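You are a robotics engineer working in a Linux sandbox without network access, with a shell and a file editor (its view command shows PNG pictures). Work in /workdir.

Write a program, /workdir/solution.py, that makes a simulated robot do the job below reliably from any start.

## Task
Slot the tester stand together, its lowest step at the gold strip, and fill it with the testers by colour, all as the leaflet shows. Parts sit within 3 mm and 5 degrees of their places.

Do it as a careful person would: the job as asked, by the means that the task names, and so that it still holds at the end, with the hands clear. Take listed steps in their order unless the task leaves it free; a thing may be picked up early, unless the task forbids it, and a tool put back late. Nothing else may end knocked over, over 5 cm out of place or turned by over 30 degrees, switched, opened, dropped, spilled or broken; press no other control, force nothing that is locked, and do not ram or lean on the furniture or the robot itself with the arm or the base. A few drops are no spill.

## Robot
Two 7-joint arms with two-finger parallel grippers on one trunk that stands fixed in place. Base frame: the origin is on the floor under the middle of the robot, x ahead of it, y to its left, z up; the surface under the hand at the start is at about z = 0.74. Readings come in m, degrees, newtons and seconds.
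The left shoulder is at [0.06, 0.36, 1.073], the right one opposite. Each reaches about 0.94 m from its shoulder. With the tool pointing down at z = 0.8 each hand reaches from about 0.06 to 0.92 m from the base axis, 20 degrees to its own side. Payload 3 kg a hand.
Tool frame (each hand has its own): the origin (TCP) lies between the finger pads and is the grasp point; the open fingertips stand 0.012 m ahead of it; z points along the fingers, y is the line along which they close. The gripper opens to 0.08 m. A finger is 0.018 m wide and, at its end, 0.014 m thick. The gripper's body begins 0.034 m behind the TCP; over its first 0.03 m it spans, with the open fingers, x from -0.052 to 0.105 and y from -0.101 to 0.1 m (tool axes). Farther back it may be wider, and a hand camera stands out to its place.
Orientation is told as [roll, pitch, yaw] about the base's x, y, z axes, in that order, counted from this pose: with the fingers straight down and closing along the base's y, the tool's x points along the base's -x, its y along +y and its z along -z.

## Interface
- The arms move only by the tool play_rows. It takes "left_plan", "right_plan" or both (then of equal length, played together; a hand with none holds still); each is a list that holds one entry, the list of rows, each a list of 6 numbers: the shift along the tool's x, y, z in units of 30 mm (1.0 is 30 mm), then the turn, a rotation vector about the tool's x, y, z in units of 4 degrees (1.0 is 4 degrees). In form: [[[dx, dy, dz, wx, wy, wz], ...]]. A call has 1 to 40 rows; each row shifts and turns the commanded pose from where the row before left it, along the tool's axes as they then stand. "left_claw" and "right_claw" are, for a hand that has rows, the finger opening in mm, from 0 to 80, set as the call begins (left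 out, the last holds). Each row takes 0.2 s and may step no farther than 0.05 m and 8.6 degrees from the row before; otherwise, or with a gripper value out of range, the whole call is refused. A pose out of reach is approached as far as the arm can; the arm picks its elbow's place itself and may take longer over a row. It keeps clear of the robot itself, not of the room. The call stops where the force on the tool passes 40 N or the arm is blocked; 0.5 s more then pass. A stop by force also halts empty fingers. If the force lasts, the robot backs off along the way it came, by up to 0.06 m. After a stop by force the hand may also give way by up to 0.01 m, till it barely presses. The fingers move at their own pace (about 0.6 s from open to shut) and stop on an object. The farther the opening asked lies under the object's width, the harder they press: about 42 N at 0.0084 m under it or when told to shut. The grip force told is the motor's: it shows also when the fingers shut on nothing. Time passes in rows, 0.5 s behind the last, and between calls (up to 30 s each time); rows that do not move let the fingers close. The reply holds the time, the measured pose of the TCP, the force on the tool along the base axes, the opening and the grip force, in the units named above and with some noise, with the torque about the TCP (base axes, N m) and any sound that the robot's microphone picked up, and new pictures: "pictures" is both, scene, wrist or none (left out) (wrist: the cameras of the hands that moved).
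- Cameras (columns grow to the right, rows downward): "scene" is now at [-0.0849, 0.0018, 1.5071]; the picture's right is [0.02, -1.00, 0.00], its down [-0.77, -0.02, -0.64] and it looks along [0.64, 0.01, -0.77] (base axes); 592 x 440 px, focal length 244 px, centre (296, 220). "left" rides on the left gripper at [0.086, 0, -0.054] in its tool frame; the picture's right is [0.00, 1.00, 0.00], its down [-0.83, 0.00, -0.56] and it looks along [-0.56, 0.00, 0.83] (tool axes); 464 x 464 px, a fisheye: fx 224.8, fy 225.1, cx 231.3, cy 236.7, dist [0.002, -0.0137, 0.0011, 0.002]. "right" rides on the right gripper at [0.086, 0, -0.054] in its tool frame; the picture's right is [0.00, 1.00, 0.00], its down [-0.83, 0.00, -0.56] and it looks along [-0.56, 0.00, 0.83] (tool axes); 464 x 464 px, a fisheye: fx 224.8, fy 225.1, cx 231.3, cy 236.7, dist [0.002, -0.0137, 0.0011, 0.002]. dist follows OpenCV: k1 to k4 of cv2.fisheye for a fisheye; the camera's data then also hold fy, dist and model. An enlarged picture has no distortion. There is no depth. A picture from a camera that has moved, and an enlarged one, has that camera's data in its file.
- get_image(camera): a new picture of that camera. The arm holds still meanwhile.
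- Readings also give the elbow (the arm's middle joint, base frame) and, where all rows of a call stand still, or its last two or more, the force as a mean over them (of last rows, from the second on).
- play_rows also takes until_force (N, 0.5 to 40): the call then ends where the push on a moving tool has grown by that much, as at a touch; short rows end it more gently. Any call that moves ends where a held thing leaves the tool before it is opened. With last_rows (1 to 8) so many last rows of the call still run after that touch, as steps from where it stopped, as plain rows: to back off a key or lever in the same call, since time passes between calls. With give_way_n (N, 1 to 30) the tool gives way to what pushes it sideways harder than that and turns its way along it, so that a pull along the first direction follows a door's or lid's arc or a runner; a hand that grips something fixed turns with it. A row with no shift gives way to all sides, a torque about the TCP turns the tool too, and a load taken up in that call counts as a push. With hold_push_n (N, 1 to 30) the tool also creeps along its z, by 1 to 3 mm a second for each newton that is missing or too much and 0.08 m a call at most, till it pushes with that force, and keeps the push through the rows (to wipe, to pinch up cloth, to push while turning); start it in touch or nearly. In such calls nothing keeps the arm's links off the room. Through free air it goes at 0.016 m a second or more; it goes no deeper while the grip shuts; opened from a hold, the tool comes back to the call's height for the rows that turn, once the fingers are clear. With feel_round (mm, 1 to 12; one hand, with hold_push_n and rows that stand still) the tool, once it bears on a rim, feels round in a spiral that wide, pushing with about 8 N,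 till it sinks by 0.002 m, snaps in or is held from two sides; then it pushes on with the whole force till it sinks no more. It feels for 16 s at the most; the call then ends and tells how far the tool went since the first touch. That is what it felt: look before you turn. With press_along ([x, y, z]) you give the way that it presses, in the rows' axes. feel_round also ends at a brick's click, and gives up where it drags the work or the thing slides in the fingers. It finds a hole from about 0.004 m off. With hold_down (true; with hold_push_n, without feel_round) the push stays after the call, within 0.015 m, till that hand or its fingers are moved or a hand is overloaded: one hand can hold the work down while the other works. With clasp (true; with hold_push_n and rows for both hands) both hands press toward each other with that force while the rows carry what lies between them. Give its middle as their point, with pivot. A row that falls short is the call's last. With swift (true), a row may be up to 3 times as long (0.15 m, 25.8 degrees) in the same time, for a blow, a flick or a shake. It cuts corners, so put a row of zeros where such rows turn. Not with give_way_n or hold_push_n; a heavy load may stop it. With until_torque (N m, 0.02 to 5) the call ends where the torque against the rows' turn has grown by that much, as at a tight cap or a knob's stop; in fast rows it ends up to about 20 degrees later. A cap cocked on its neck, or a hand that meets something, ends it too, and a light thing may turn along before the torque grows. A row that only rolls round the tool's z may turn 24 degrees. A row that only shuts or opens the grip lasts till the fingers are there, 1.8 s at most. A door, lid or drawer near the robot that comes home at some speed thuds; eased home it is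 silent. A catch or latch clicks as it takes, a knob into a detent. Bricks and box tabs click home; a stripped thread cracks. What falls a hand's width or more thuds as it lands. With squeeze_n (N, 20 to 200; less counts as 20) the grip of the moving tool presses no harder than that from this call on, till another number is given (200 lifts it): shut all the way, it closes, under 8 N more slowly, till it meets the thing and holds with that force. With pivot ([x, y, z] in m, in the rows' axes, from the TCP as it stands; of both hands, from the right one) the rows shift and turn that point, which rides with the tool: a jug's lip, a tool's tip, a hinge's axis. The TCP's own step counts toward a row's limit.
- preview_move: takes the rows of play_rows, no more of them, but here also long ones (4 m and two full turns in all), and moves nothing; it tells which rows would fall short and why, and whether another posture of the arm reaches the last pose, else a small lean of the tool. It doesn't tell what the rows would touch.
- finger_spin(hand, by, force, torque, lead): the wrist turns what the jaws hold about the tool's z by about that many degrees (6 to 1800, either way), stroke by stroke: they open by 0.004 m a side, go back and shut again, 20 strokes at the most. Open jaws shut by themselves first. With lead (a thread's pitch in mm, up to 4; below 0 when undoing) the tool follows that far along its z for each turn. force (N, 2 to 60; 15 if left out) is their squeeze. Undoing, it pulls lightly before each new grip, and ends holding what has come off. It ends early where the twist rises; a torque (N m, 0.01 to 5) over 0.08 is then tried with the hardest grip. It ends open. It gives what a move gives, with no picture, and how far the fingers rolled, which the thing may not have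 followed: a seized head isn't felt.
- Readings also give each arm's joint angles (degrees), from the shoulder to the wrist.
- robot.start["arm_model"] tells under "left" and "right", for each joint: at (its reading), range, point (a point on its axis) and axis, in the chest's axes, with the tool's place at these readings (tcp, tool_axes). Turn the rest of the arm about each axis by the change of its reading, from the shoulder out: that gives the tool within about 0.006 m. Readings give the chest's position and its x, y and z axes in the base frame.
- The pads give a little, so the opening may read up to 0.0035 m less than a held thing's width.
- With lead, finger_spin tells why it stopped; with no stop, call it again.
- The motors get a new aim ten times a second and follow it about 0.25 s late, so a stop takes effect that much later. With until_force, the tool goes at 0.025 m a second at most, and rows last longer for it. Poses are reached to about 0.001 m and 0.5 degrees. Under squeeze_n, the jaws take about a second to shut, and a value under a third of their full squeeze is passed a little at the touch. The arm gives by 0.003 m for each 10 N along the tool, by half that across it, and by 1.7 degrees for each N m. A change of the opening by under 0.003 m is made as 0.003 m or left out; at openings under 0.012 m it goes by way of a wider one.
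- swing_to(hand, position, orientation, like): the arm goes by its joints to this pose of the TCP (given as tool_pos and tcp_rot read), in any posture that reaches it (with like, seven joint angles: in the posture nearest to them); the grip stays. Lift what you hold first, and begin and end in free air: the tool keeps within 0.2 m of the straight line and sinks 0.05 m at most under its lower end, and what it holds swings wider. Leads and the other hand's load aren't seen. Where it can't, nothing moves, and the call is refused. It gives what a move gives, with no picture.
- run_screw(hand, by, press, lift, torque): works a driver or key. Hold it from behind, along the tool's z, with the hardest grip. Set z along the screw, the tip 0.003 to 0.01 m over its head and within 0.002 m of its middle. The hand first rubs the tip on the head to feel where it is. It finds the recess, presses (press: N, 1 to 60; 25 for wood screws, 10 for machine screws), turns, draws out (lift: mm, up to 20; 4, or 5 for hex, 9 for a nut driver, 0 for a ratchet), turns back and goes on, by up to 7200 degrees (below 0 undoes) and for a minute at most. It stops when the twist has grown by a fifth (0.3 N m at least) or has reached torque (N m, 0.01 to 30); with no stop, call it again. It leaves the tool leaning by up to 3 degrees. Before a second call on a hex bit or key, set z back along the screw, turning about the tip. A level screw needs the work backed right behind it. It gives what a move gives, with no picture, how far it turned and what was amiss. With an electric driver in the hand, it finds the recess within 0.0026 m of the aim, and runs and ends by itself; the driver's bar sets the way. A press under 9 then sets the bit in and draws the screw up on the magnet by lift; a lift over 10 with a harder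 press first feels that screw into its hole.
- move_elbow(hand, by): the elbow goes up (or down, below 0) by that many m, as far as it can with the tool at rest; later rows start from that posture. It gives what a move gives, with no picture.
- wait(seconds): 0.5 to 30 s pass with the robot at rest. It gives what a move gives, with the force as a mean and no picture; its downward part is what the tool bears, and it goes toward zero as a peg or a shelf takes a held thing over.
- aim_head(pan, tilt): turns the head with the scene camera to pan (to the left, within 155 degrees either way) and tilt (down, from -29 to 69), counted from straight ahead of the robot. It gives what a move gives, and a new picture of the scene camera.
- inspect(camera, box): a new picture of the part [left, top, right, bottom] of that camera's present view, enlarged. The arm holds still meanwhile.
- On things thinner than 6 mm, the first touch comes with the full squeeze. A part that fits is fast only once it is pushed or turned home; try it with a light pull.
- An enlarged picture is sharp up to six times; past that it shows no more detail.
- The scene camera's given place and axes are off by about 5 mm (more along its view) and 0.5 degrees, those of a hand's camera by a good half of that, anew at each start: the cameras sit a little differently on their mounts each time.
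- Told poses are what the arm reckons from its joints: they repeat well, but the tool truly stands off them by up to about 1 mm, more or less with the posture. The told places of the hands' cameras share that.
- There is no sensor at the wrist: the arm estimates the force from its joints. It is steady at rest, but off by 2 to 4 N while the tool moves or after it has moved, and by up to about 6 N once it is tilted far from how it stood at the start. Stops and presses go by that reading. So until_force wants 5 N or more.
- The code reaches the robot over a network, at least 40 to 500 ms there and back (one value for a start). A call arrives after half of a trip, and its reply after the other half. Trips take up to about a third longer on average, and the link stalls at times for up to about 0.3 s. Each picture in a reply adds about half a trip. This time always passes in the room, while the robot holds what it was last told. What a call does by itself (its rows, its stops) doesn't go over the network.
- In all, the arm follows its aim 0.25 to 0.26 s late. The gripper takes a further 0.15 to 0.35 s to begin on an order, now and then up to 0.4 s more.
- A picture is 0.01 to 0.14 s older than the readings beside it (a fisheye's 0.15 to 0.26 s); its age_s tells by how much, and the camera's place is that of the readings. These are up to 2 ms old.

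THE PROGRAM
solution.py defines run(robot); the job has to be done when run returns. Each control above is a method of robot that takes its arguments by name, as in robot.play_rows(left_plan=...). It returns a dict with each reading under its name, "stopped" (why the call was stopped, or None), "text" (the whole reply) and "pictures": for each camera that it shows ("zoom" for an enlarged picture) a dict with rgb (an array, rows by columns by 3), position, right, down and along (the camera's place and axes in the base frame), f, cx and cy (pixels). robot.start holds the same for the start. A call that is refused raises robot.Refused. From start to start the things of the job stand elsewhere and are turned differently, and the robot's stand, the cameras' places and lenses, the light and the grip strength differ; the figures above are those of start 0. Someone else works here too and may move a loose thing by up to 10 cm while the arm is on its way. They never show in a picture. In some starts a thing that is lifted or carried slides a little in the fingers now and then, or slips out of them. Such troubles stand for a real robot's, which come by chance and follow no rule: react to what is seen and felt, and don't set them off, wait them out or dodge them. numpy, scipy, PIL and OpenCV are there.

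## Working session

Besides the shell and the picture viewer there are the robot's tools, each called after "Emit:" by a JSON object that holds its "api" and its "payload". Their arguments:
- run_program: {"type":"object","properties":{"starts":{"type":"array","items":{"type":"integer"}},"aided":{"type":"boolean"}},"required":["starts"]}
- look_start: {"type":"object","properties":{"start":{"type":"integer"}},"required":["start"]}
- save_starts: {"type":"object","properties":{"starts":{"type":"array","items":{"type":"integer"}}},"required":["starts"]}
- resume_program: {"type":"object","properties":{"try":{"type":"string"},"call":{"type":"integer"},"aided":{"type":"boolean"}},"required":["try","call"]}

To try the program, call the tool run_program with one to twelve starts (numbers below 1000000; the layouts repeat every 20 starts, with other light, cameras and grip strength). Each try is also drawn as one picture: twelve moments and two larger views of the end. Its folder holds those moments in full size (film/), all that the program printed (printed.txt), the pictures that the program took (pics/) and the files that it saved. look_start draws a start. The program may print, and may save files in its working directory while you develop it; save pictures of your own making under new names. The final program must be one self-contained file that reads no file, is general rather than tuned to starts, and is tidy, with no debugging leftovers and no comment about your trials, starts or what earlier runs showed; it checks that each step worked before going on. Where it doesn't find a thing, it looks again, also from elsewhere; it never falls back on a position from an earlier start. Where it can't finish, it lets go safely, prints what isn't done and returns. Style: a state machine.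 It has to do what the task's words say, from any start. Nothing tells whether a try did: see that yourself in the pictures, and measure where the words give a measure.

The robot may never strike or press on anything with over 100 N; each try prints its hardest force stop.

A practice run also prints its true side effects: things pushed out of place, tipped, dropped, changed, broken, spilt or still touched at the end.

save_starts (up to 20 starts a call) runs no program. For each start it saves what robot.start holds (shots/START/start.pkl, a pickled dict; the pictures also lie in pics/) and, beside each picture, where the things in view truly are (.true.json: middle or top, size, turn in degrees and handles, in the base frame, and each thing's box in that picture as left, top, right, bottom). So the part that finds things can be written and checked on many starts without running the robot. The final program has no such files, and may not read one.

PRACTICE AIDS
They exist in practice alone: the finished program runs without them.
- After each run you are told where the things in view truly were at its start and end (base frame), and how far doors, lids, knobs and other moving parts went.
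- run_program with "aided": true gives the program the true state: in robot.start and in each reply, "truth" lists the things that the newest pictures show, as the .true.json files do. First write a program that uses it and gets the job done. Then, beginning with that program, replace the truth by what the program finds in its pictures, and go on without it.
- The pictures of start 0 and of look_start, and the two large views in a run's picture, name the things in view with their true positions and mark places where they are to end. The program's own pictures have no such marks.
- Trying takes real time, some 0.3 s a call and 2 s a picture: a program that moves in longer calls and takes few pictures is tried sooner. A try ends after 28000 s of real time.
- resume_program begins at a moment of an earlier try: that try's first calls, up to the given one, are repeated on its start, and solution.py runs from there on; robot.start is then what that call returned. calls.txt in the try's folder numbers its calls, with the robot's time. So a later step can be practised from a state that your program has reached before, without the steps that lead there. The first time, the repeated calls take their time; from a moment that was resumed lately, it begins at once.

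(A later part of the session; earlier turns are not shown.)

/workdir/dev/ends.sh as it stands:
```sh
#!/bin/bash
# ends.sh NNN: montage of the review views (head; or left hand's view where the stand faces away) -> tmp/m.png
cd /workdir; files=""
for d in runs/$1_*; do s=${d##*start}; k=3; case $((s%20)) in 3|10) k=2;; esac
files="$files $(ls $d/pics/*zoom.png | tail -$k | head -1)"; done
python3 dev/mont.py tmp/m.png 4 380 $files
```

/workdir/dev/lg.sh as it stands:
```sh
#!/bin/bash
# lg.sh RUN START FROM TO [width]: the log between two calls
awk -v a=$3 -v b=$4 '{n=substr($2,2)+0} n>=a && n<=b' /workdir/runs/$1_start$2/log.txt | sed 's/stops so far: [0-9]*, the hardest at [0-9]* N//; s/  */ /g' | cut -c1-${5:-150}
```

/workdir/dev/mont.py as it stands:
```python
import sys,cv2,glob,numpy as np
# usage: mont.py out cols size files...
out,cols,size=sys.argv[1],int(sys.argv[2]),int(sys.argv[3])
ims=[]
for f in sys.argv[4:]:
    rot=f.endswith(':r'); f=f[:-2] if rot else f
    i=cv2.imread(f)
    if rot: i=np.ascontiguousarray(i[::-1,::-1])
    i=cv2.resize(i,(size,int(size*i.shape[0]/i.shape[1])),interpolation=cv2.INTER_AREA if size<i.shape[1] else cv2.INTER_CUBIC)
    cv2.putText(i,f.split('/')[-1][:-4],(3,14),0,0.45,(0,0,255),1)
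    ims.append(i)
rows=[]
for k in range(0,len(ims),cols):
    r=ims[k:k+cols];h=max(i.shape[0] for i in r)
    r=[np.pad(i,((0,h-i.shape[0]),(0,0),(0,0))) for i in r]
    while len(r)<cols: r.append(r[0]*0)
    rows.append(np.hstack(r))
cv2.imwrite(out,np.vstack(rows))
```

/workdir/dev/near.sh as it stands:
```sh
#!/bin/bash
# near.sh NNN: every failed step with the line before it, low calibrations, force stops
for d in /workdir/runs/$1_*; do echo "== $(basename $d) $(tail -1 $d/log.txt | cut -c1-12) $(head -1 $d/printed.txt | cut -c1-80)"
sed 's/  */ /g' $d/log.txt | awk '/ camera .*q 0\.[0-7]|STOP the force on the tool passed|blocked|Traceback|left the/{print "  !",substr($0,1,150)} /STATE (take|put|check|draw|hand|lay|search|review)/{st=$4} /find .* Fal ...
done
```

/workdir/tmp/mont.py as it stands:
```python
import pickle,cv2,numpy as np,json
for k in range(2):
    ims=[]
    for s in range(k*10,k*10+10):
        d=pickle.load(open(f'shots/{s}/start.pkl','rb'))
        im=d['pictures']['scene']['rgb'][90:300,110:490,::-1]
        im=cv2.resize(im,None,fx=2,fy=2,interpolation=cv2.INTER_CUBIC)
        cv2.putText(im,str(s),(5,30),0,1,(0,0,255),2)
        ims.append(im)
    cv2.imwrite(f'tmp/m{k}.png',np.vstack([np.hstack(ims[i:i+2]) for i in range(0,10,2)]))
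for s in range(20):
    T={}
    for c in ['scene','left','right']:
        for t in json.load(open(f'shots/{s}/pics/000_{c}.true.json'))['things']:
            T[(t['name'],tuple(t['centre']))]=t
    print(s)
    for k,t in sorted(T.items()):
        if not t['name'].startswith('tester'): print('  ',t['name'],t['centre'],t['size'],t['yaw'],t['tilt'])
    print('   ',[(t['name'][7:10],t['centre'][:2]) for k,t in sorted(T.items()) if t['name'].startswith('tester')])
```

Emit:
{"api": "run_program", "payload": {"starts": [424,425,426,427,428,429,430,431,432,433,434,435]}}

```text
start 424: the program ran to its end; ended at 809 s after 425 calls; force stops 0; side effects: none; picture: runs/067_start424/film.png
truly, at the start (base frame, m): stand plinth middle [0.592, -0.071, 0.753], turned -86.0 degrees; stepped cheek middle [0.632, -0.265, 0.82], turned -1.0 degrees; stepped cheek middle [0.631, -0.315, 0.82], turned -1.0 degrees; cross brace middle [0.629, -0.365, 0.766], turned -1.0 degrees; header sign middle [0.628, -0.415, 0.801], turned -1.0 degrees; tester pot middle [0.422, -0.031, 0.76], turned 132.0 degrees; tester pot middle [0.355, 0.161, 0.76], turned -76.0 degrees; tester pot middle [0.347, -0.376, 0.76], turned 179.0 degrees; pot shelf middle [0.604, 0.214, 0.746], turned 0.0 degrees; tester dropper middle [0.401, 0.284, 0.784], turned -179.0 degrees; tester dropper middle [0.407, -0.422, 0.784], turned -167.0 degrees; tester dropper middle [0.33, -0.268, 0.784], turned 80.0 degrees; tester dropper middle [0.373, 0.098, 0.784], turned -157.0 degrees; bottle shelf middle [0.567, 0.128, 0.746], turned -2.0 degrees; tester spray middle [0.424, -0.296, 0.784], turned 43.0 degrees; tester spray middle [0.353, -0.158, 0.784], turned 22.0 degrees
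truly, at the end (base frame, m): stand plinth middle [0.592, -0.071, 0.753], turned -86.0 degrees; stepped cheek middle [0.59, 0.037, 0.826], turned 4.0 degrees; stepped cheek middle [0.605, -0.179, 0.826], turned 4.0 degrees; cross brace middle [0.603, -0.071, 0.797], turned 94.0 degrees; header sign middle [0.684, -0.065, 0.92], turned 94.0 degrees; tester pot middle [0.521, -0.012, 0.81], turned 136.0 degrees; tester pot middle [0.526, -0.076, 0.81], turned -75.0 degrees; tester pot middle [0.53, -0.139, 0.81], turned 45.0 degrees; pot shelf middle [0.525, -0.076, 0.792], turned -86.0 degrees; tester dropper middle [0.577, 0.004, 0.866], turned -10.0 degrees; tester dropper middle [0.58, -0.047, 0.866], turned 47.0 degrees; tester dropper middle [0.583, -0.097, 0.866], turned -141.0 degrees; tester dropper middle [0.587, -0.147, 0.866], turned -156.0 degrees; bottle shelf middle [0.582, -0.072, 0.824], turned -86.0 degrees; tester spray middle [0.636, 0.006, 0.898], turned -119.0 degrees; tester spray middle [0.639, -0.044, 0.898], turned 101.0 degrees
The stand is built and filled.

start 425: the program ran to its end; ended at 761 s after 418 calls; force stops 0; side effects: none; picture: runs/067_start425/film.png
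truly, at the start (base frame, m): stand plinth middle [0.597, 0.009, 0.753], turned -97.0 degrees; stepped cheek middle [0.617, -0.207, 0.82], turned 3.0 degrees; stepped cheek middle [0.619, -0.257, 0.82], turned 3.0 degrees; cross brace middle [0.621, -0.307, 0.766], turned 3.0 degrees; header sign middle [0.624, -0.357, 0.801], turned 3.0 degrees; tester pot middle [0.418, -0.169, 0.76], turned 30.0 degrees; tester pot middle [0.471, 0.387, 0.76], turned -69.0 degrees; tester pot middle [0.43, -0.333, 0.76], turned 40.0 degrees; pot shelf middle [0.58, 0.306, 0.746], turned -1.0 degrees; tester dropper middle [0.375, 0.309, 0.784], turned 77.0 degrees; tester dropper middle [0.374, -0.233, 0.784], turned 12.0 degrees; tester dropper middle [0.379, 0.141, 0.784], turned 161.0 degrees; tester dropper middle [0.405, -0.053, 0.784], turned -148.0 degrees; bottle shelf middle [0.586, 0.216, 0.746], turned -6.0 degrees; tester spray middle [0.329, 0.001, 0.784], turned -26.0 degrees; tester spray middle [0.328, -0.108, 0.784], turned 114.0 degrees
truly, at the end (base frame, m): stand plinth middle [0.597, 0.009, 0.753], turned -97.0 degrees; stepped cheek middle [0.615, 0.116, 0.826], turned -6.0 degrees; stepped cheek middle [0.59, -0.099, 0.826], turned -6.0 degrees; cross brace middle [0.608, 0.008, 0.797], turned 83.0 degrees; header sign middle [0.689, -0.002, 0.92], turned 84.0 degrees; tester pot middle [0.538, 0.081, 0.81], turned -141.0 degrees; tester pot middle [0.531, 0.017, 0.81], turned 57.0 degrees; tester pot middle [0.523, -0.047, 0.81], turned -119.0 degrees; pot shelf middle [0.53, 0.017, 0.792], turned 84.0 degrees; tester dropper middle [0.595, 0.085, 0.866], turned -80.0 degrees; tester dropper middle [0.589, 0.035, 0.866], turned -174.0 degrees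; tester dropper middle [0.585, -0.015, 0.866], turned 151.0 degrees; tester dropper middle [0.578, -0.064, 0.866], turned -67.0 degrees; bottle shelf middle [0.645, 0.004, 0.856], turned 83.0 degrees; tester spray middle [0.654, 0.079, 0.898], turned 147.0 degrees; tester spray middle [0.649, 0.029, 0.898], turned -162.0 degrees
The stand is built and filled.

start 426: the program ran to its end; ended at 814 s after 418 calls; force stops 0; side effects: none; picture: runs/067_start426/film.png
truly, at the start (base frame, m): stand plinth middle [0.676, -0.07, 0.753], turned -176.0 degrees; stepped cheek middle [0.596, -0.249, 0.82], turned 5.0 degrees; stepped cheek middle [0.601, -0.299, 0.82], turned 5.0 degrees; cross brace middle [0.605, -0.349, 0.766], turned 5.0 degrees; header sign middle [0.609, -0.399, 0.801], turned 5.0 degrees; tester pot middle [0.314, -0.109, 0.76], turned -36.0 degrees; tester pot middle [0.423, 0.025, 0.76], turned -53.0 degrees; tester pot middle [0.343, -0.305, 0.76], turned 130.0 degrees; pot shelf middle [0.504, 0.468, 0.746], turned 178.0 degrees; tester dropper middle [0.353, 0.165, 0.784], turned 56.0 degrees; tester dropper middle [0.549, -0.478, 0.784], turned -56.0 degrees; tester dropper middle [0.367, 0.335, 0.784], turned 57.0 degrees; tester dropper middle [0.385, -0.162, 0.784], turned 161.0 degrees; bottle shelf middle [0.532, 0.187, 0.746], turned 13.0 degrees; tester spray middle [0.566, 0.097, 0.784], turned 72.0 degrees; tester spray middle [0.391, -0.048, 0.784], turned -102.0 degrees
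truly, at the end (base frame, m): stand plinth middle [0.657, -0.057, 0.753], turned -176.0 degrees; stepped cheek middle [0.765, -0.055, 0.826], turned -86.0 degrees; stepped cheek middle [0.55, -0.069, 0.826], turned -86.0 degrees; cross brace middle [0.658, -0.067, 0.797], turned -176.0 degrees; header sign middle [0.663, -0.149, 0.92], turned 4.0 degrees; tester pot middle [0.717, 0.014, 0.81], turned -18.0 degrees; tester pot middle [0.653, 0.009, 0.81], turned -53.0 degrees; tester pot middle [0.589, 0.006, 0.81], turned 131.0 degrees; pot shelf middle [0.653, 0.01, 0.792], turned -176.0 degrees; tester dropper middle [0.731, -0.042, 0.866], turned 165.0 degrees; tester dropper middle [0.681, -0.045, 0.866], turned 155.0 degrees; tester dropper middle [0.632, -0.049, 0.866], turned 136.0 degrees; tester dropper middle [0.581, -0.053, 0.866], turned 176.0 degrees; bottle shelf middle [0.657, -0.047, 0.824], turned 4.0 degrees; tester spray middle [0.736, -0.101, 0.898], turned 61.0 degrees; tester spray middle [0.686, -0.104, 0.898], turned -98.0 degrees
The stand is built and filled.

start 427: the program ran to its end; ended at 803 s after 446 calls; force stops 0; side effects: none; picture: runs/067_start427/film.png
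truly, at the start (base frame, m): stand plinth middle [0.738, 0.064, 0.753], turned -105.0 degrees; stepped cheek middle [0.807, -0.163, 0.82], turned -4.0 degrees; stepped cheek middle [0.803, -0.213, 0.82], turned -4.0 degrees; cross brace middle [0.8, -0.262, 0.766], turned -4.0 degrees; header sign middle [0.796, -0.312, 0.801], turned -4.0 degrees; tester pot middle [0.512, -0.166, 0.76], turned -174.0 degrees; tester pot middle [0.62, 0.466, 0.76], turned 97.0 degrees; tester pot middle [0.597, -0.199, 0.76], turned 18.0 degrees; pot shelf middle [0.695, 0.359, 0.746], turned 3.0 degrees; tester dropper middle [0.515, 0.023, 0.784], turned 33.0 degrees; tester dropper middle [0.479, -0.316, 0.784], turned -100.0 degrees; tester dropper middle [0.5, 0.399, 0.784], turned -58.0 degrees; tester dropper middle [0.499, -0.058, 0.784], turned 74.0 degrees; bottle shelf middle [0.719, 0.279, 0.746], turned -2.0 degrees; tester spray middle [0.481, 0.275, 0.784], turned 23.0 degrees; tester spray middle [0.496, 0.189, 0.784], turned 140.0 degrees
truly, at the end (base frame, m): stand plinth middle [0.684, 0.044, 0.753], turned -104.0 degrees; stepped cheek middle [0.716, 0.147, 0.826], turned -14.0 degrees; stepped cheek middle [0.663, -0.062, 0.826], turned -14.0 degrees; cross brace middle [0.694, 0.041, 0.797], turned 76.0 degrees; header sign middle [0.773, 0.021, 0.92], turned 76.0 degrees; tester pot middle [0.634, 0.122, 0.81], turned 97.0 degrees; tester pot middle [0.617, 0.059, 0.81], turned 175.0 degrees; tester pot middle [0.603, -0.003, 0.81], turned -58.0 degrees; pot shelf middle [0.618, 0.06, 0.792], turned 76.0 degrees; tester dropper middle [0.692, 0.118, 0.866], turned 93.0 degrees; tester dropper middle [0.68, 0.07, 0.866], turned 139.0 degrees; tester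 dropper middle [0.668, 0.021, 0.866], turned 30.0 degrees; tester dropper middle [0.656, -0.028, 0.866], turned 72.0 degrees; bottle shelf middle [0.731, 0.032, 0.856], turned 76.0 degrees; tester spray middle [0.75, 0.104, 0.898], turned 129.0 degrees; tester spray middle [0.737, 0.056, 0.898], turned -130.0 degrees
The stand is built and filled.

start 428: the program ran to its end; ended at 943 s after 477 calls; force stops 0; side effects: none; picture: runs/067_start428/film.png
truly, at the start (base frame, m): stand plinth middle [0.613, -0.032, 0.753], turned -84.0 degrees; stepped cheek middle [0.596, -0.229, 0.82], turned -1.0 degrees; stepped cheek middle [0.595, -0.279, 0.82], turned -1.0 degrees; cross brace middle [0.594, -0.329, 0.766], turned -1.0 degrees; header sign middle [0.593, -0.379, 0.801], turned -1.0 degrees; tester pot middle [0.419, -0.149, 0.76], turned 37.0 degrees; tester pot middle [0.405, 0.095, 0.76], turned -83.0 degrees; tester pot middle [0.348, -0.245, 0.76], turned 59.0 degrees; pot shelf middle [0.551, 0.276, 0.746], turned 0.0 degrees; tester dropper middle [0.401, 0.212, 0.784], turned 150.0 degrees; tester dropper middle [0.765, -0.443, 0.784], turned 167.0 degrees; tester dropper middle [0.367, 0.348, 0.784], turned 18.0 degrees; tester dropper middle [0.36, -0.02, 0.784], turned 141.0 degrees; bottle shelf middle [0.586, 0.175, 0.746], turned -3.0 degrees; tester spray middle [0.333, 0.112, 0.784], turned -16.0 degrees; tester spray middle [0.464, -0.501, 0.784], turned -48.0 degrees
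truly, at the end (base frame, m): stand plinth middle [0.613, -0.032, 0.753], turned -84.0 degrees; stepped cheek middle [0.607, 0.076, 0.826], turned 6.0 degrees; stepped cheek middle [0.629, -0.139, 0.826], turned 6.0 degrees; cross brace middle [0.623, -0.031, 0.797], turned 96.0 degrees; header sign middle [0.705, -0.023, 0.92], turned 96.0 degrees; tester pot middle [0.54, 0.025, 0.81], turned -107.0 degrees; tester pot middle [0.545, -0.039, 0.81], turned -81.0 degrees; tester pot middle [0.552, -0.103, 0.81], turned -148.0 degrees; pot shelf middle [0.546, -0.039, 0.792], turned -84.0 degrees; tester dropper middle [0.595, 0.042, 0.866], turned -24.0 degrees; tester dropper middle [0.601, -0.008, 0.866], turned 110.0 degrees; tester dropper middle [0.605, -0.057, 0.866], turned -171.0 degrees; tester dropper middle [0.61, -0.107, 0.866], turned 24.0 degrees; bottle shelf middle [0.661, -0.027, 0.856], turned -84.0 degrees; tester spray middle [0.654, 0.048, 0.898], turned -85.0 degrees; tester spray middle [0.659, -0.002, 0.898], turned -133.0 degrees
The stand is built and filled.

start 429: the program ran to its end; ended at 876 s after 488 calls; force stops 1, the hardest at 40 N; side effects: none; picture: runs/067_start429/film.png
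truly, at the start (base frame, m): stand plinth middle [0.808, 0.091, 0.753], turned -180.0 degrees; stepped cheek middle [0.716, -0.075, 0.82], turned 4.0 degrees; stepped cheek middle [0.72, -0.125, 0.82], turned 4.0 degrees; cross brace middle [0.724, -0.175, 0.766], turned 4.0 degrees; header sign middle [0.727, -0.225, 0.801], turned 4.0 degrees; tester pot middle [0.516, 0.09, 0.76], turned -132.0 degrees; tester pot middle [0.487, 0.006, 0.76], turned 178.0 degrees; tester pot middle [0.443, -0.285, 0.76], turned -24.0 degrees; pot shelf middle [0.695, 0.413, 0.746], turned -179.0 degrees; tester dropper middle [0.483, 0.214, 0.784], turned -97.0 degrees; tester dropper middle [0.499, -0.166, 0.784], turned -85.0 degrees; tester dropper middle [0.603, 0.026, 0.784], turned 42.0 degrees; tester dropper middle [0.429, -0.185, 0.784], turned -3.0 degrees; bottle shelf middle [0.697, 0.323, 0.746], turned 2.0 degrees; tester spray middle [0.425, 0.384, 0.784], turned -59.0 degrees; tester spray middle [0.438, -0.101, 0.784], turned 62.0 degrees
truly, at the end (base frame, m): stand plinth middle [0.726, 0.104, 0.753], turned -178.0 degrees; stepped cheek middle [0.835, 0.102, 0.826], turned -88.0 degrees; stepped cheek middle [0.619, 0.096, 0.826], turned -88.0 degrees; cross brace middle [0.727, 0.094, 0.797], turned 2.0 degrees; header sign middle [0.729, 0.012, 0.92], turned 1.0 degrees; tester pot middle [0.79, 0.173, 0.81], turned -131.0 degrees; tester pot middle [0.726, 0.171, 0.81], turned -169.0 degrees; tester pot middle [0.662, 0.17, 0.81], turned -29.0 degrees; pot shelf middle [0.725, 0.172, 0.792], turned 2.0 degrees; tester dropper middle [0.803, 0.116, 0.866], turned -64.0 degrees; tester dropper middle [0.752, 0.116, 0.866], turned -72.0 degrees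; tester dropper middle [0.702, 0.114, 0.866], turned -35.0 degrees; tester dropper middle [0.652, 0.113, 0.866], turned -5.0 degrees; bottle shelf middle [0.729, 0.056, 0.856], turned 1.0 degrees; tester spray middle [0.804, 0.058, 0.898], turned 14.0 degrees; tester spray middle [0.754, 0.056, 0.898], turned 48.0 degrees
The stand is built and filled.

start 430: the program ran to its end; ended at 756 s after 430 calls; force stops 0; side effects: none; picture: runs/067_start430/film.png
truly, at the start (base frame, m): stand plinth middle [0.689, -0.013, 0.753], turned 91.0 degrees; stepped cheek middle [0.58, -0.213, 0.82], turned 12.0 degrees; stepped cheek middle [0.59, -0.262, 0.82], turned 12.0 degrees; cross brace middle [0.6, -0.311, 0.766], turned 12.0 degrees; header sign middle [0.61, -0.36, 0.801], turned 12.0 degrees; tester pot middle [0.444, 0.029, 0.76], turned -44.0 degrees; tester pot middle [0.327, 0.27, 0.76], turned 157.0 degrees; tester pot middle [0.371, -0.28, 0.76], turned 45.0 degrees; pot shelf middle [0.574, 0.282, 0.746], turned -3.0 degrees; tester dropper middle [0.374, 0.118, 0.784], turned -102.0 degrees; tester dropper middle [0.401, -0.143, 0.784], turned -132.0 degrees; tester dropper middle [0.412, 0.317, 0.784], turned 114.0 degrees; tester dropper middle [0.375, 0.025, 0.784], turned -34.0 degrees; bottle shelf middle [0.568, 0.186, 0.746], turned -7.0 degrees; tester spray middle [0.419, 0.408, 0.784], turned -136.0 degrees; tester spray middle [0.329, -0.039, 0.784], turned -11.0 degrees
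truly, at the end (base frame, m): stand plinth middle [0.612, -0.011, 0.753], turned 93.0 degrees; stepped cheek middle [0.613, -0.119, 0.826], turned -177.0 degrees; stepped cheek middle [0.602, 0.097, 0.826], turned -177.0 degrees; cross brace middle [0.603, -0.011, 0.797], turned 93.0 degrees; header sign middle [0.521, -0.016, 0.92], turned -87.0 degrees; tester pot middle [0.683, -0.071, 0.81], turned 123.0 degrees; tester pot middle [0.68, -0.008, 0.81], turned 171.0 degrees; tester pot middle [0.677, 0.056, 0.81], turned 44.0 degrees; pot shelf middle [0.68, -0.008, 0.792], turned -87.0 degrees; tester dropper middle [0.627, -0.085, 0.866], turned 21.0 degrees; tester dropper middle [0.624, -0.036, 0.866], turned 123.0 degrees; tester dropper middle [0.622, 0.014, 0.866], turned 116.0 degrees; tester dropper middle [0.619, 0.065, 0.866], turned 26.0 degrees; bottle shelf middle [0.623, -0.011, 0.824], turned -87.0 degrees; tester spray middle [0.567, -0.089, 0.898], turned -163.0 degrees; tester spray middle [0.565, -0.039, 0.898], turned -23.0 degrees
The stand is built and filled.

start 431: the program ran to its end; ended at 837 s after 440 calls; force stops 0; side effects: none; picture: runs/067_start431/film.png
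truly, at the start (base frame, m): stand plinth middle [0.571, 0.074, 0.753], turned -91.0 degrees; stepped cheek middle [0.568, -0.104, 0.82], turned -1.0 degrees; stepped cheek middle [0.567, -0.154, 0.82], turned -1.0 degrees; cross brace middle [0.567, -0.204, 0.766], turned -1.0 degrees; header sign middle [0.566, -0.254, 0.801], turned -1.0 degrees; tester pot middle [0.348, -0.343, 0.76], turned -50.0 degrees; tester pot middle [0.388, 0.333, 0.76], turned -71.0 degrees; tester pot middle [0.541, -0.355, 0.76], turned -126.0 degrees; pot shelf middle [0.599, 0.345, 0.746], turned -2.0 degrees; tester dropper middle [0.404, 0.399, 0.784], turned -51.0 degrees; tester dropper middle [0.727, -0.377, 0.784], turned -26.0 degrees; tester dropper middle [0.384, 0.082, 0.784], turned 112.0 degrees; tester dropper middle [0.339, -0.157, 0.784], turned 93.0 degrees; bottle shelf middle [0.567, 0.259, 0.746], turned 1.0 degrees; tester spray middle [0.343, 0.451, 0.784], turned -124.0 degrees; tester spray middle [0.377, -0.274, 0.784], turned -12.0 degrees
truly, at the end (base frame, m): stand plinth middle [0.571, 0.074, 0.753], turned -91.0 degrees; stepped cheek middle [0.579, 0.182, 0.826], turned -1.0 degrees; stepped cheek middle [0.573, -0.034, 0.826], turned -1.0 degrees; cross brace middle [0.581, 0.074, 0.797], turned -91.0 degrees; header sign middle [0.663, 0.072, 0.92], turned -91.0 degrees; tester pot middle [0.505, 0.139, 0.81], turned 143.0 degrees; tester pot middle [0.504, 0.075, 0.81], turned 105.0 degrees; tester pot middle [0.502, 0.011, 0.81], turned 169.0 degrees; pot shelf middle [0.504, 0.075, 0.792], turned 89.0 degrees; tester dropper middle [0.563, 0.148, 0.866], turned 98.0 degrees; tester dropper middle [0.562, 0.098, 0.866], turned -91.0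 degrees; tester dropper middle [0.561, 0.049, 0.866], turned 108.0 degrees; tester dropper middle [0.559, -0.001, 0.866], turned 178.0 degrees; bottle shelf middle [0.619, 0.072, 0.856], turned 89.0 degrees; tester spray middle [0.621, 0.146, 0.898], turned 10.0 degrees; tester spray middle [0.621, 0.097, 0.898], turned -179.0 degrees
The stand is built and filled.

start 432: the program ran to its end; ended at 687 s after 405 calls; force stops 0; side effects: none; picture: runs/067_start432/film.png
truly, at the start (base frame, m): stand plinth middle [0.711, -0.055, 0.753], turned -94.0 degrees; stepped cheek middle [0.73, -0.243, 0.82], turned -2.0 degrees; stepped cheek middle [0.728, -0.293, 0.82], turned -2.0 degrees; cross brace middle [0.726, -0.343, 0.766], turned -2.0 degrees; header sign middle [0.724, -0.393, 0.801], turned -2.0 degrees; tester pot middle [0.524, -0.293, 0.76], turned 112.0 degrees; tester pot middle [0.514, 0.035, 0.76], turned 54.0 degrees; tester pot middle [0.684, -0.507, 0.76], turned -111.0 degrees; pot shelf middle [0.685, 0.255, 0.746], turned 0.0 degrees; tester dropper middle [0.5, 0.396, 0.784], turned -51.0 degrees; tester dropper middle [0.437, -0.289, 0.784], turned 110.0 degrees; tester dropper middle [0.463, 0.254, 0.784], turned -34.0 degrees; tester dropper middle [0.514, -0.08, 0.784], turned 135.0 degrees; bottle shelf middle [0.642, 0.162, 0.746], turned -10.0 degrees; tester spray middle [0.469, 0.142, 0.784], turned 156.0 degrees; tester spray middle [0.433, -0.36, 0.784], turned 166.0 degrees
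truly, at the end (base frame, m): stand plinth middle [0.712, -0.055, 0.753], turned -94.0 degrees; stepped cheek middle [0.723, 0.053, 0.826], turned -4.0 degrees; stepped cheek middle [0.71, -0.163, 0.826], turned -4.0 degrees; cross brace middle [0.722, -0.056, 0.797], turned 86.0 degrees; header sign middle [0.804, -0.061, 0.92], turned 86.0 degrees; tester pot middle [0.649, 0.014, 0.81], turned 18.0 degrees; tester pot middle [0.644, -0.05, 0.81], turned 62.0 degrees; tester pot middle [0.641, -0.115, 0.81], turned -118.0 degrees; pot shelf middle [0.644, -0.051, 0.792], turned 86.0 degrees; tester dropper middle [0.706, 0.021, 0.866], turned 36.0 degrees; tester dropper middle [0.703, -0.029, 0.866], turned -47.0 degrees; tester dropper middle [0.7, -0.079, 0.866], turned 110.0 degrees; tester dropper middle [0.697, -0.129, 0.866], turned 68.0 degrees; bottle shelf middle [0.759, -0.058, 0.856], turned 87.0 degrees; tester spray middle [0.764, 0.016, 0.898], turned -102.0 degrees; tester spray middle [0.762, -0.032, 0.898], turned -3.0 degrees
The stand is built and filled.

start 433: the program ran to its end; ended at 802 s after 423 calls; force stops 0; side effects: none; picture: runs/067_start433/film.png
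truly, at the start (base frame, m): stand plinth middle [0.71, -0.075, 0.753], turned -81.0 degrees; stepped cheek middle [0.722, -0.32, 0.82], turned -6.0 degrees; stepped cheek middle [0.717, -0.369, 0.82], turned -6.0 degrees; cross brace middle [0.712, -0.419, 0.766], turned -6.0 degrees; header sign middle [0.706, -0.469, 0.801], turned -6.0 degrees; tester pot middle [0.512, -0.014, 0.76], turned 21.0 degrees; tester pot middle [0.497, 0.091, 0.76], turned 13.0 degrees; tester pot middle [0.5, -0.361, 0.76], turned 24.0 degrees; pot shelf middle [0.663, 0.244, 0.746], turned 15.0 degrees; tester dropper middle [0.505, 0.246, 0.784], turned -178.0 degrees; tester dropper middle [0.5, -0.433, 0.784], turned -113.0 degrees; tester dropper middle [0.493, 0.176, 0.784], turned 131.0 degrees; tester dropper middle [0.441, 0.119, 0.784], turned -85.0 degrees; bottle shelf middle [0.691, 0.127, 0.746], turned -3.0 degrees; tester spray middle [0.463, -0.263, 0.784], turned 93.0 degrees; tester spray middle [0.478, -0.142, 0.784], turned 78.0 degrees
truly, at the end (base frame, m): stand plinth middle [0.696, -0.072, 0.753], turned -80.0 degrees; stepped cheek middle [0.683, 0.035, 0.826], turned 10.0 degrees; stepped cheek middle [0.721, -0.177, 0.826], turned 10.0 degrees; cross brace middle [0.707, -0.07, 0.797], turned 100.0 degrees; header sign middle [0.788, -0.056, 0.92], turned 100.0 degrees; tester pot middle [0.62, -0.02, 0.81], turned 16.0 degrees; tester pot middle [0.63, -0.084, 0.81], turned 21.0 degrees; tester pot middle [0.642, -0.146, 0.81], turned -59.0 degrees; pot shelf middle [0.63, -0.084, 0.792], turned 100.0 degrees; tester dropper middle [0.673, 0.001, 0.866], turned -63.0 degrees; tester dropper middle [0.682, -0.049, 0.866], turned 179.0 degrees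; tester dropper middle [0.691, -0.098, 0.866], turned -117.0 degrees; tester dropper middle [0.7, -0.148, 0.866], turned -137.0 degrees; bottle shelf middle [0.687, -0.073, 0.824], turned 100.0 degrees; tester spray middle [0.731, 0.011, 0.898], turned -32.0 degrees; tester spray middle [0.741, -0.039, 0.898], turned -17.0 degrees
The stand is built and filled.

start 434: the program ran to its end; ended at 708 s after 414 calls; force stops 0; side effects: none; picture: runs/067_start434/film.png
truly, at the start (base frame, m): stand plinth middle [0.649, -0.038, 0.753], turned -92.0 degrees; stepped cheek middle [0.65, -0.238, 0.82], turned 6.0 degrees; stepped cheek middle [0.655, -0.288, 0.82], turned 6.0 degrees; cross brace middle [0.66, -0.338, 0.766], turned 6.0 degrees; header sign middle [0.665, -0.388, 0.801], turned 6.0 degrees; tester pot middle [0.461, -0.042, 0.76], turned -29.0 degrees; tester pot middle [0.484, 0.047, 0.76], turned -168.0 degrees; tester pot middle [0.411, -0.292, 0.76], turned -173.0 degrees; pot shelf middle [0.611, 0.235, 0.746], turned 10.0 degrees; tester dropper middle [0.433, 0.419, 0.784], turned -33.0 degrees; tester dropper middle [0.44, -0.413, 0.784], turned 98.0 degrees; tester dropper middle [0.447, 0.126, 0.784], turned -22.0 degrees; tester dropper middle [0.398, -0.003, 0.784], turned -102.0 degrees; bottle shelf middle [0.652, 0.144, 0.746], turned 0.0 degrees; tester spray middle [0.632, 0.437, 0.784], turned 58.0 degrees; tester spray middle [0.437, -0.208, 0.784], turned -48.0 degrees
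truly, at the end (base frame, m): stand plinth middle [0.649, -0.038, 0.753], turned -92.0 degrees; stepped cheek middle [0.658, 0.07, 0.826], turned -2.0 degrees; stepped cheek middle [0.651, -0.146, 0.826], turned -2.0 degrees; cross brace middle [0.66, -0.039, 0.797], turned 88.0 degrees; header sign middle [0.742, -0.041, 0.92], turned 88.0 degrees; tester pot middle [0.584, 0.028, 0.81], turned -31.0 degrees; tester pot middle [0.583, -0.036, 0.81], turned -158.0 degrees; tester pot middle [0.58, -0.1, 0.81], turned 17.0 degrees; pot shelf middle [0.582, -0.036, 0.792], turned -92.0 degrees; tester dropper middle [0.641, 0.036, 0.866], turned 115.0 degrees; tester dropper middle [0.64, -0.013, 0.866], turned -41.0 degrees; tester dropper middle [0.638, -0.064, 0.866], turned -26.0 degrees; tester dropper middle [0.637, -0.114, 0.866], turned 164.0 degrees; bottle shelf middle [0.639, -0.038, 0.824], turned 88.0 degrees; tester spray middle [0.701, 0.035, 0.898], turned 131.0 degrees; tester spray middle [0.698, -0.015, 0.898], turned 145.0 degrees
The stand is built and filled.

start 435: the program ran to its end; ended at 683 s after 395 calls; force stops 0; side effects: none; picture: runs/067_start435/film.png
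truly, at the start (base frame, m): stand plinth middle [0.504, -0.08, 0.753], turned 2.0 degrees; stepped cheek middle [0.505, -0.282, 0.82], turned -17.0 degrees; stepped cheek middle [0.49, -0.329, 0.82], turned -17.0 degrees; cross brace middle [0.476, -0.377, 0.766], turned -17.0 degrees; header sign middle [0.461, -0.425, 0.801], turned -17.0 degrees; tester pot middle [0.253, -0.436, 0.76], turned -91.0 degrees; tester pot middle [0.346, 0.42, 0.76], turned -59.0 degrees; tester pot middle [0.309, -0.031, 0.76], turned -87.0 degrees; pot shelf middle [0.468, 0.262, 0.746], turned 0.0 degrees; tester dropper middle [0.242, 0.158, 0.784], turned -177.0 degrees; tester dropper middle [0.234, -0.135, 0.784], turned 7.0 degrees; tester dropper middle [0.315, 0.054, 0.784], turned 140.0 degrees; tester dropper middle [0.481, 0.084, 0.784], turned -7.0 degrees; bottle shelf middle [0.485, 0.17, 0.746], turned 0.0 degrees; tester spray middle [0.311, -0.147, 0.784], turned 138.0 degrees; tester spray middle [0.242, -0.274, 0.784], turned -106.0 degrees
truly, at the end (base frame, m): stand plinth middle [0.504, -0.08, 0.753], turned 2.0 degrees; stepped cheek middle [0.396, -0.079, 0.826], turned 92.0 degrees; stepped cheek middle [0.612, -0.071, 0.826], turned 92.0 degrees; cross brace middle [0.504, -0.07, 0.797], turned 2.0 degrees; header sign middle [0.501, 0.012, 0.92], turned -178.0 degrees; tester pot middle [0.443, -0.151, 0.81], turned -118.0 degrees; tester pot middle [0.507, -0.148, 0.81], turned -161.0 degrees; tester pot middle [0.571, -0.145, 0.81], turned -13.0 degrees; pot shelf middle [0.507, -0.148, 0.792], turned 2.0 degrees; tester dropper middle [0.431, -0.094, 0.866], turned -172.0 degrees; tester dropper middle [0.48, -0.092, 0.866], turned -110.0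 degrees; tester dropper middle [0.531, -0.09, 0.866], turned -135.0 degrees; tester dropper middle [0.58, -0.089, 0.866], turned -143.0 degrees; bottle shelf middle [0.503, -0.032, 0.856], turned 2.0 degrees; tester spray middle [0.428, -0.036, 0.898], turned 51.0 degrees; tester spray middle [0.478, -0.034, 0.898], turned 149.0 degrees
The stand is built and filled.
```

```bash
cd /workdir; ls runs | tail -3; dev/near.sh 067
```

```text
067_start433
067_start434
067_start435
== 067_start424 808.7 #425 S The stand is built and filled.
  ! 235.4 #125 play_ r 3 [571.2 213.8 782. ] [ 0.2 -0.1 89.7] F [ 0.6 1.5 -2. ] gap 0.0 STOP the held thing left the tool 
   #126 take pot shelf <- 
== 067_start425 760.9 #418 S The stand is built and filled.
== 067_start426 813.6 #418 S The stand is built and filled.
== 067_start427 803.2 #446 S The stand is built and filled.
== 067_start428 942.6 #477 S The stand is built and filled.
   #116 put cross brace <- 230.1 #114 SLIDE cross brace r False end-home [ 0.1 1. 13.6] miss 18.6 fails 0
   #117 put cross brace <- 
   #234 take top shelf <- 
   #235 take top shelf <- 
== 067_start429 876.2 #488 S The stand is built and filled.
  ! 146.3 #61 play_ r 3 [671. 107.1 780.2] [ 0.2 36.3 -179.2] F [-0.7 -0.4 -0.3] gap 79.5 STOP the force on the tool passed its limit at 40 N (the reading
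  ! 309.0 #155 play_ l 4 [ 674.4 -179.7 814.3] [ -0.2 -12. 4.2] F [-0.4 -3.6 0.7] gap 0.0 STOP the held thing left the tool stops so far: 1, the hardest a
   #156 put cross brace <- 
   #209 put pot shelf <- 402.7 #207 SLIDE pot shelf l False end-home [0.3 0. 9.2] miss 11.0 fails 0
  ! 429.6 #227 play_ l 3 [629.3 592.5 782. ] [ -0.3 0. -50.4] F [-1.5 -3.2 1.5] gap 0.0 STOP the held thing left the tool stops so far: 1, the hardest at 
   #228 take middle shelf <- 
== 067_start430 755.6 #430 S The stand is built and filled.
== 067_start431 836.5 #440 S The stand is built and filled.
   #99 put cross brace <- 
== 067_start432 686.6 #405 S The stand is built and filled.
== 067_start433 801.8 #423 S The stand is built and filled.
== 067_start434 707.7 #414 S The stand is built and filled.
   #158 take middle shelf <- 
   #159 take middle shelf <- 
== 067_start435 683.2 #395 S The stand is built and filled.
```

```bash
cd /workdir; dev/lg.sh 067 428 108 135 130 | grep -v "LOOK\|SPRAY\|DROPPER\|POT \|SIDE\| pr 3 \|pr 0 " | head -60; echo ====; dev/lg.sh 067 431 95 108 130 | grep -v "LOOK\|SPRAY\|DROPPER\|POT \|SIDE\|pr 0 " | head -36; dev/ends.sh 067
```

```text
222.4 #109 fit BRACE pr 1.2 d [-0.3 0.2 0.2 0.4 0.5 0.1] q 0.79 239 1.1
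222.4 #109 fit BRACE pr 5 d [-0.3 0.1 -5.8 0.4 0.5 0.1] q 0.79 239 1.1
222.4 #109 fit BRACE pr 5 d [ -0.4 0.1 -17.8 0.4 0.5 0.1] q 0.79 239 1.1
222.4 #109 fit BRACE pr 10 d [-0.3 0.1 -5.8 0.4 0.5 0.1] q 0.79 239 1.1
222.4 #109 fit group17 pr 1.2 d [ 0.1 0.1 0.7 0. -0. 0. ] q 0.82 595 0.7
224.8 #110 play_ r 2 [627.9 -80.9 854.6] [-0.2 -0.3 95.8] F [-0.5 1.4 0.4] gap 5.6 
227.4 #111 play_ r 2 {'until_force': 9} [628.2 -79.3 822.4] [-0.4 -0.2 95.8] F [0.1 3.4 0.4] gap 5.6 STOP the force on the tool ch
228.7 #112 play_ r 2 [628. -80.2 822.1] [ 0.1 -0.8 95.7] F [ 0.1 2.9 -1.4] gap 5.6 
230.1 #114 fit BRACE pr 1.2 d [-0.1 0.2 1.5 -0.1 1.4 -0.2] q 0.47 219 1.0
230.1 #114 fit BRACE pr 5 d [-0.9 0.2 -6.4 0.4 4.2 -0. ] q 0.63 231 1.0
230.1 #114 fit BRACE pr 5 d [ -7.5 0.2 -17.9 0.6 4.2 -0.1] q 0.47 230 1.0
230.1 #114 fit BRACE pr 10 d [-0.9 0.2 -6.4 0.4 4.2 -0. ] q 0.63 231 1.0
230.1 #114 SLID cross brace [-0.8 0. -0.4 0. 4.2 0. ]
230.1 #114 SLIDE cross brace r False end-home [ 0.1 1. 13.6] miss 18.6 fails 0
232.3 #115 play_ r 1 {'until_force': 9} [627.7 -83.8 827.1] [ 0.5 -4.5 95.6] F [-0.2 1.4 -0.9] gap 5.6 
234.5 #116 play_ r 7 [627.6 -83.6 886.5] [ 0.5 -4.6 95.6] F [-0.9 -0.2 -2. ] gap 5.6 
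234.5 #116 STATE failed cross brace
234.5 #116 STATE choose
234.5 #116 STATE put cross brace right turn 0 grip [0] seating True
235.8 #117 play_ r 2 [627.5 -83.3 886.4] [ 0.5 -4.6 95.7] F [-1.1 -0.1 -2. ] gap 5.6 
235.8 #117 fit group17 pr 5.0 d [0.3 0.2 0. 0. 0. 0.1] q 0.75 664 0.7
235.8 #117 fit CHEEK pr 1.5 d [-2.7 -0.4 0.2 1.2 2.3 0.7] q 0.38 87 0.3
235.8 #117 SEATED left cheek q 0.66 h 17.1
235.8 #117 fit CHEEK pr 1.5 d [-0.1 -0.2 1.1 0.2 0.1 0.2] q 0.72 260 0.8
235.8 #117 SEATED right cheek q 0.72 h 1.2
235.8 #117 STATE failed cross brace
235.8 #117 STATE choose
235.8 #117 STATE lay_down
238.2 #118 play_ r 2 [627.5 -83. 974.1] [ 0.6 -4.5 95.7] F [ 0. -2. -1.2] gap 5.6 
240.8 #119 swing r 0 [ 568.4 -600.7 950.1] [ 0.1 -4.3 0.1] F [0.6 0.6 0.4] gap 5.9 
242.0 #120 play_ r 2 [ 568.5 -599.6 949.8] [ 0.1 -4.3 0.1] F [0.6 0.8 0.8] gap 5.9 
242.0 #120 fit BRACE pr 1.2 d [ 0.2 0.7 0.3 0.1 0.4 -0. ] q 0.50 88 0.6
242.0 #120 fit BRACE pr 5 d [-0.3 0.7 -5.2 0.1 0.9 -0.1] q 0.50 90 0.6
242.0 #120 fit BRACE pr 5 d [ -1.3 0.7 -17. 0.1 1. -0.1] q 0.50 92 0.6
242.0 #120 fit BRACE pr 10 d [-0.6 0.7 -5. 0. 1.8 -0.1] q 0.98 98 0.6
242.0 #120 SLID cross brace [-0.2 0. 0.9 0. 1.8 0. ]
244.4 #121 play_ r 6 [ 568.9 -601. 816.5] [ 0.2 -5.9 0. ] F [-0.6 1.2 0.4] gap 5.6 
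247.6 #122 play_ r 2 {'until_force': 9} [ 569.3 -600.3 769.4] [ 0.2 -5.8 0.1] F [-0.3 2.2 1.5] gap 5.6 STOP the force on the tool 
249.3 #123 play_ r 1 {'right_claw': 14.0} [ 569.3 -600.3 769.3] [ 0.2 -5.8 0. ] F [-0.2 2.5 0.8] gap 13.7 
250.7 #124 play_ r 3 [ 568. -599.9 823.8] [ 0.1 -6. 0. ] F [ 0.8 -0.4 -0.9] gap 13.7 
250.7 #124 STATE choose
250.7 #124 STATE take left cheek right turn 0 grip [0] seating True
252.4 #125 play_ r 3 [ 568.3 -599.8 949.7] [ 0.2 -6. 0. ] F [-0.3 2.3 -1.1] gap 13.7 
256.1 #126 swing r 0 [638.9 79.6 950.4] [ -0.4 -15.3 6.1] F [0.7 0.2 0.8] gap 13.7 
257.8 #127 play_ r 4 {'right_claw': 26.0} [639.1 79.4 894.4] [ -0.4 -15.3 6.1] F [-0.8 1. 0.8] gap 25.8 
257.8 #127 fit group8 pr 5.0 d [-0.9 -0.8 0. 0. 0. -0.5] q 0.80 203 0.9
257.8 #127 fit group9 pr 5.0 d [ 0.1 -0.2 0. 0. -0. -0.2] q 0.92 254 0.3
257.8 #127 fit group1 pr 5.0 d [ 0.2 -0.5 0. 0. -0. -0.3] q 0.97 297 0.8
259.3 #128 play_ r 2 [641.9 78.9 872.5] [ -0.4 -15.3 5.6] F [-0.5 -1.6 0.3] gap 25.8 
262.4 #129 play_ r 1 {'until_force': 10} [637.7 79.1 837. ] [ -0.4 -15.3 5.6] F [ 0.2 1. -0.6] gap 25.8 
263.7 #130 play_ r 1 {'right_claw': 0.0} [637.7 79. 836.9] [ -0.4 -15.3 5.6] F [ 0.6 0.9 -0.5] gap 9.0 
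265.1 #131 play_ r 3 [638.7 78.9 861. ] [ -0.4 -15.3 5.6] F [-0.3 1.6 -1.1] gap 9.0 
265.1 #131 STATE put left cheek right turn 0 grip [0] seating True
266.2 #132 play_ r 1 [638.1 79. 899.7] [ -0.4 -15.2 5.6] F [ 0.3 0.2 -1.6] gap 9.0 
267.4 #133 swing r 0 [637.7 78.5 884.8] [ 0.1 -19.8 5.5] F [-0.9 -0.1 -1.7] gap 9.0 
268.6 #134 play_ r 2 [637.5 78.9 884.9] [ 0.1 -19.7 5.5] F [-1. -0.2 -1.3] gap 9.0 
268.6 #134 fit group9 pr 5.0 d [ 0. -0.4 0. -0. -0. 0. ] q 0.92 224 0.3
270.1 #135 play_ l 2 [ 359.8 599.8 1129.6] [ -0.2 -28.1 -41.9] F [ 0.4 0.6 -0.9] gap 5.9 
====
197.8 #96 fit group17 pr 3 d [ 0.8 -1.7 0.6 -0.1 -0. -0.1] q 0.77 911 0.9
197.8 #96 fit BRACE pr 1.2 d [ 1.1 1.1 -0.1 -0.5 0.2 -0.2] q 0.92 247 1.1
197.8 #96 fit group17 pr 1.2 d [-0. 0. 0.2 -0. 0. -0. ] q 0.80 724 0.8
200.3 #97 play_ l 5 [581.9 123.1 882.7] [ 0.3 -0.3 -91.5] F [-0.8 -0.3 1.5] gap 5.5 
201.8 #98 play_ l 1 {'until_force': 9} [581.7 122.7 861.5] [ 0.2 -0.3 -91.5] F [-0.7 -1.8 1.8] gap 5.5 
202.9 #99 play_ l 2 [581.7 122.7 861.8] [ 0.2 -0.3 -91.5] F [-0.7 -1.8 1.9] gap 5.5 
202.9 #99 fit group17 pr 5.0 d [ 0.1 -0.1 0. -0. 0. 0.1] q 0.73 593 0.7
202.9 #99 fit CHEEK pr 1.5 d [ 0.2 -0.1 1.1 -0.3 0. -0.1] q 0.73 231 0.7
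202.9 #99 fit CHEEK pr 3 d [ 0.2 -0.1 -5.9 -0.3 0. -0.1] q 0.73 231 0.7
202.9 #99 SEATED left cheek q 0.73 h 1.2
202.9 #99 fit CHEEK pr 1.5 d [-0.5 0.4 0.6 -0.3 0.1 0.7] q 0.67 66 0.2
202.9 #99 fit CHEEK pr 3 d [ 0.7 0.1 -1.9 -3.3 -2.4 0.3] q 0.79 68 0.2
202.9 #99 SEATED right cheek q 0.79 h 9.6
202.9 #99 STATE failed cross brace
202.9 #99 STATE choose
202.9 #99 STATE lay_down
205.3 #100 play_ l 3 [581.7 123. 975. ] [ -0.1 -0.3 -91.5] F [-1.4 1.1 0.4] gap 5.5 
207.8 #101 swing l 0 [545.8 424.3 975. ] [ 0.2 -0.4 -0.6] F [-0.4 -1.5 0.6] gap 5.5 
208.9 #102 play_ l 2 [546.1 423.8 975. ] [ 0. -0.4 -0.2] F [-0.3 -0.9 -0.1] gap 5.5 
208.9 #102 fit BRACE pr 1.2 d [-0. 0.9 0.1 0. -0.2 -0.1] q 0.97 66 0.4
211.1 #103 play_ l 7 [544.9 424. 816.5] [-0.1 -0.2 -0.2] F [-0.8 0.6 2.7] gap 5.5 
213.8 #104 play_ l 2 {'until_force': 9} [545.6 424. 769.8] [-0.1 -0.3 -0.3] F [-0.9 -1. 7.9] gap 5.5 
215.5 #105 play_ l 1 {'left_claw': 14.0} [545.6 424. 769.8] [-0.1 -0.3 -0.3] F [-0.4 -0.8 0.8] gap 13.5 
216.8 #106 play_ l 3 [545. 424.1 821.7] [ 0. 0. -0.2] F [-0.1 0.1 0.5] gap 13.5 
216.8 #106 STATE choose
216.8 #106 STATE take right cheek left turn 0 grip [0] seating True
218.3 #107 play_ l 3 [544.7 424.3 949.3] [ 0. 0. -0.2] F [ 0.5 -0.6 0.6] gap 13.5 
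221.5 #108 swing l 0 [603.1 -30.3 949.9] [ -3.6 -22.3 0.5] F [-2.1 0.1 0.4] gap 13.5 
```

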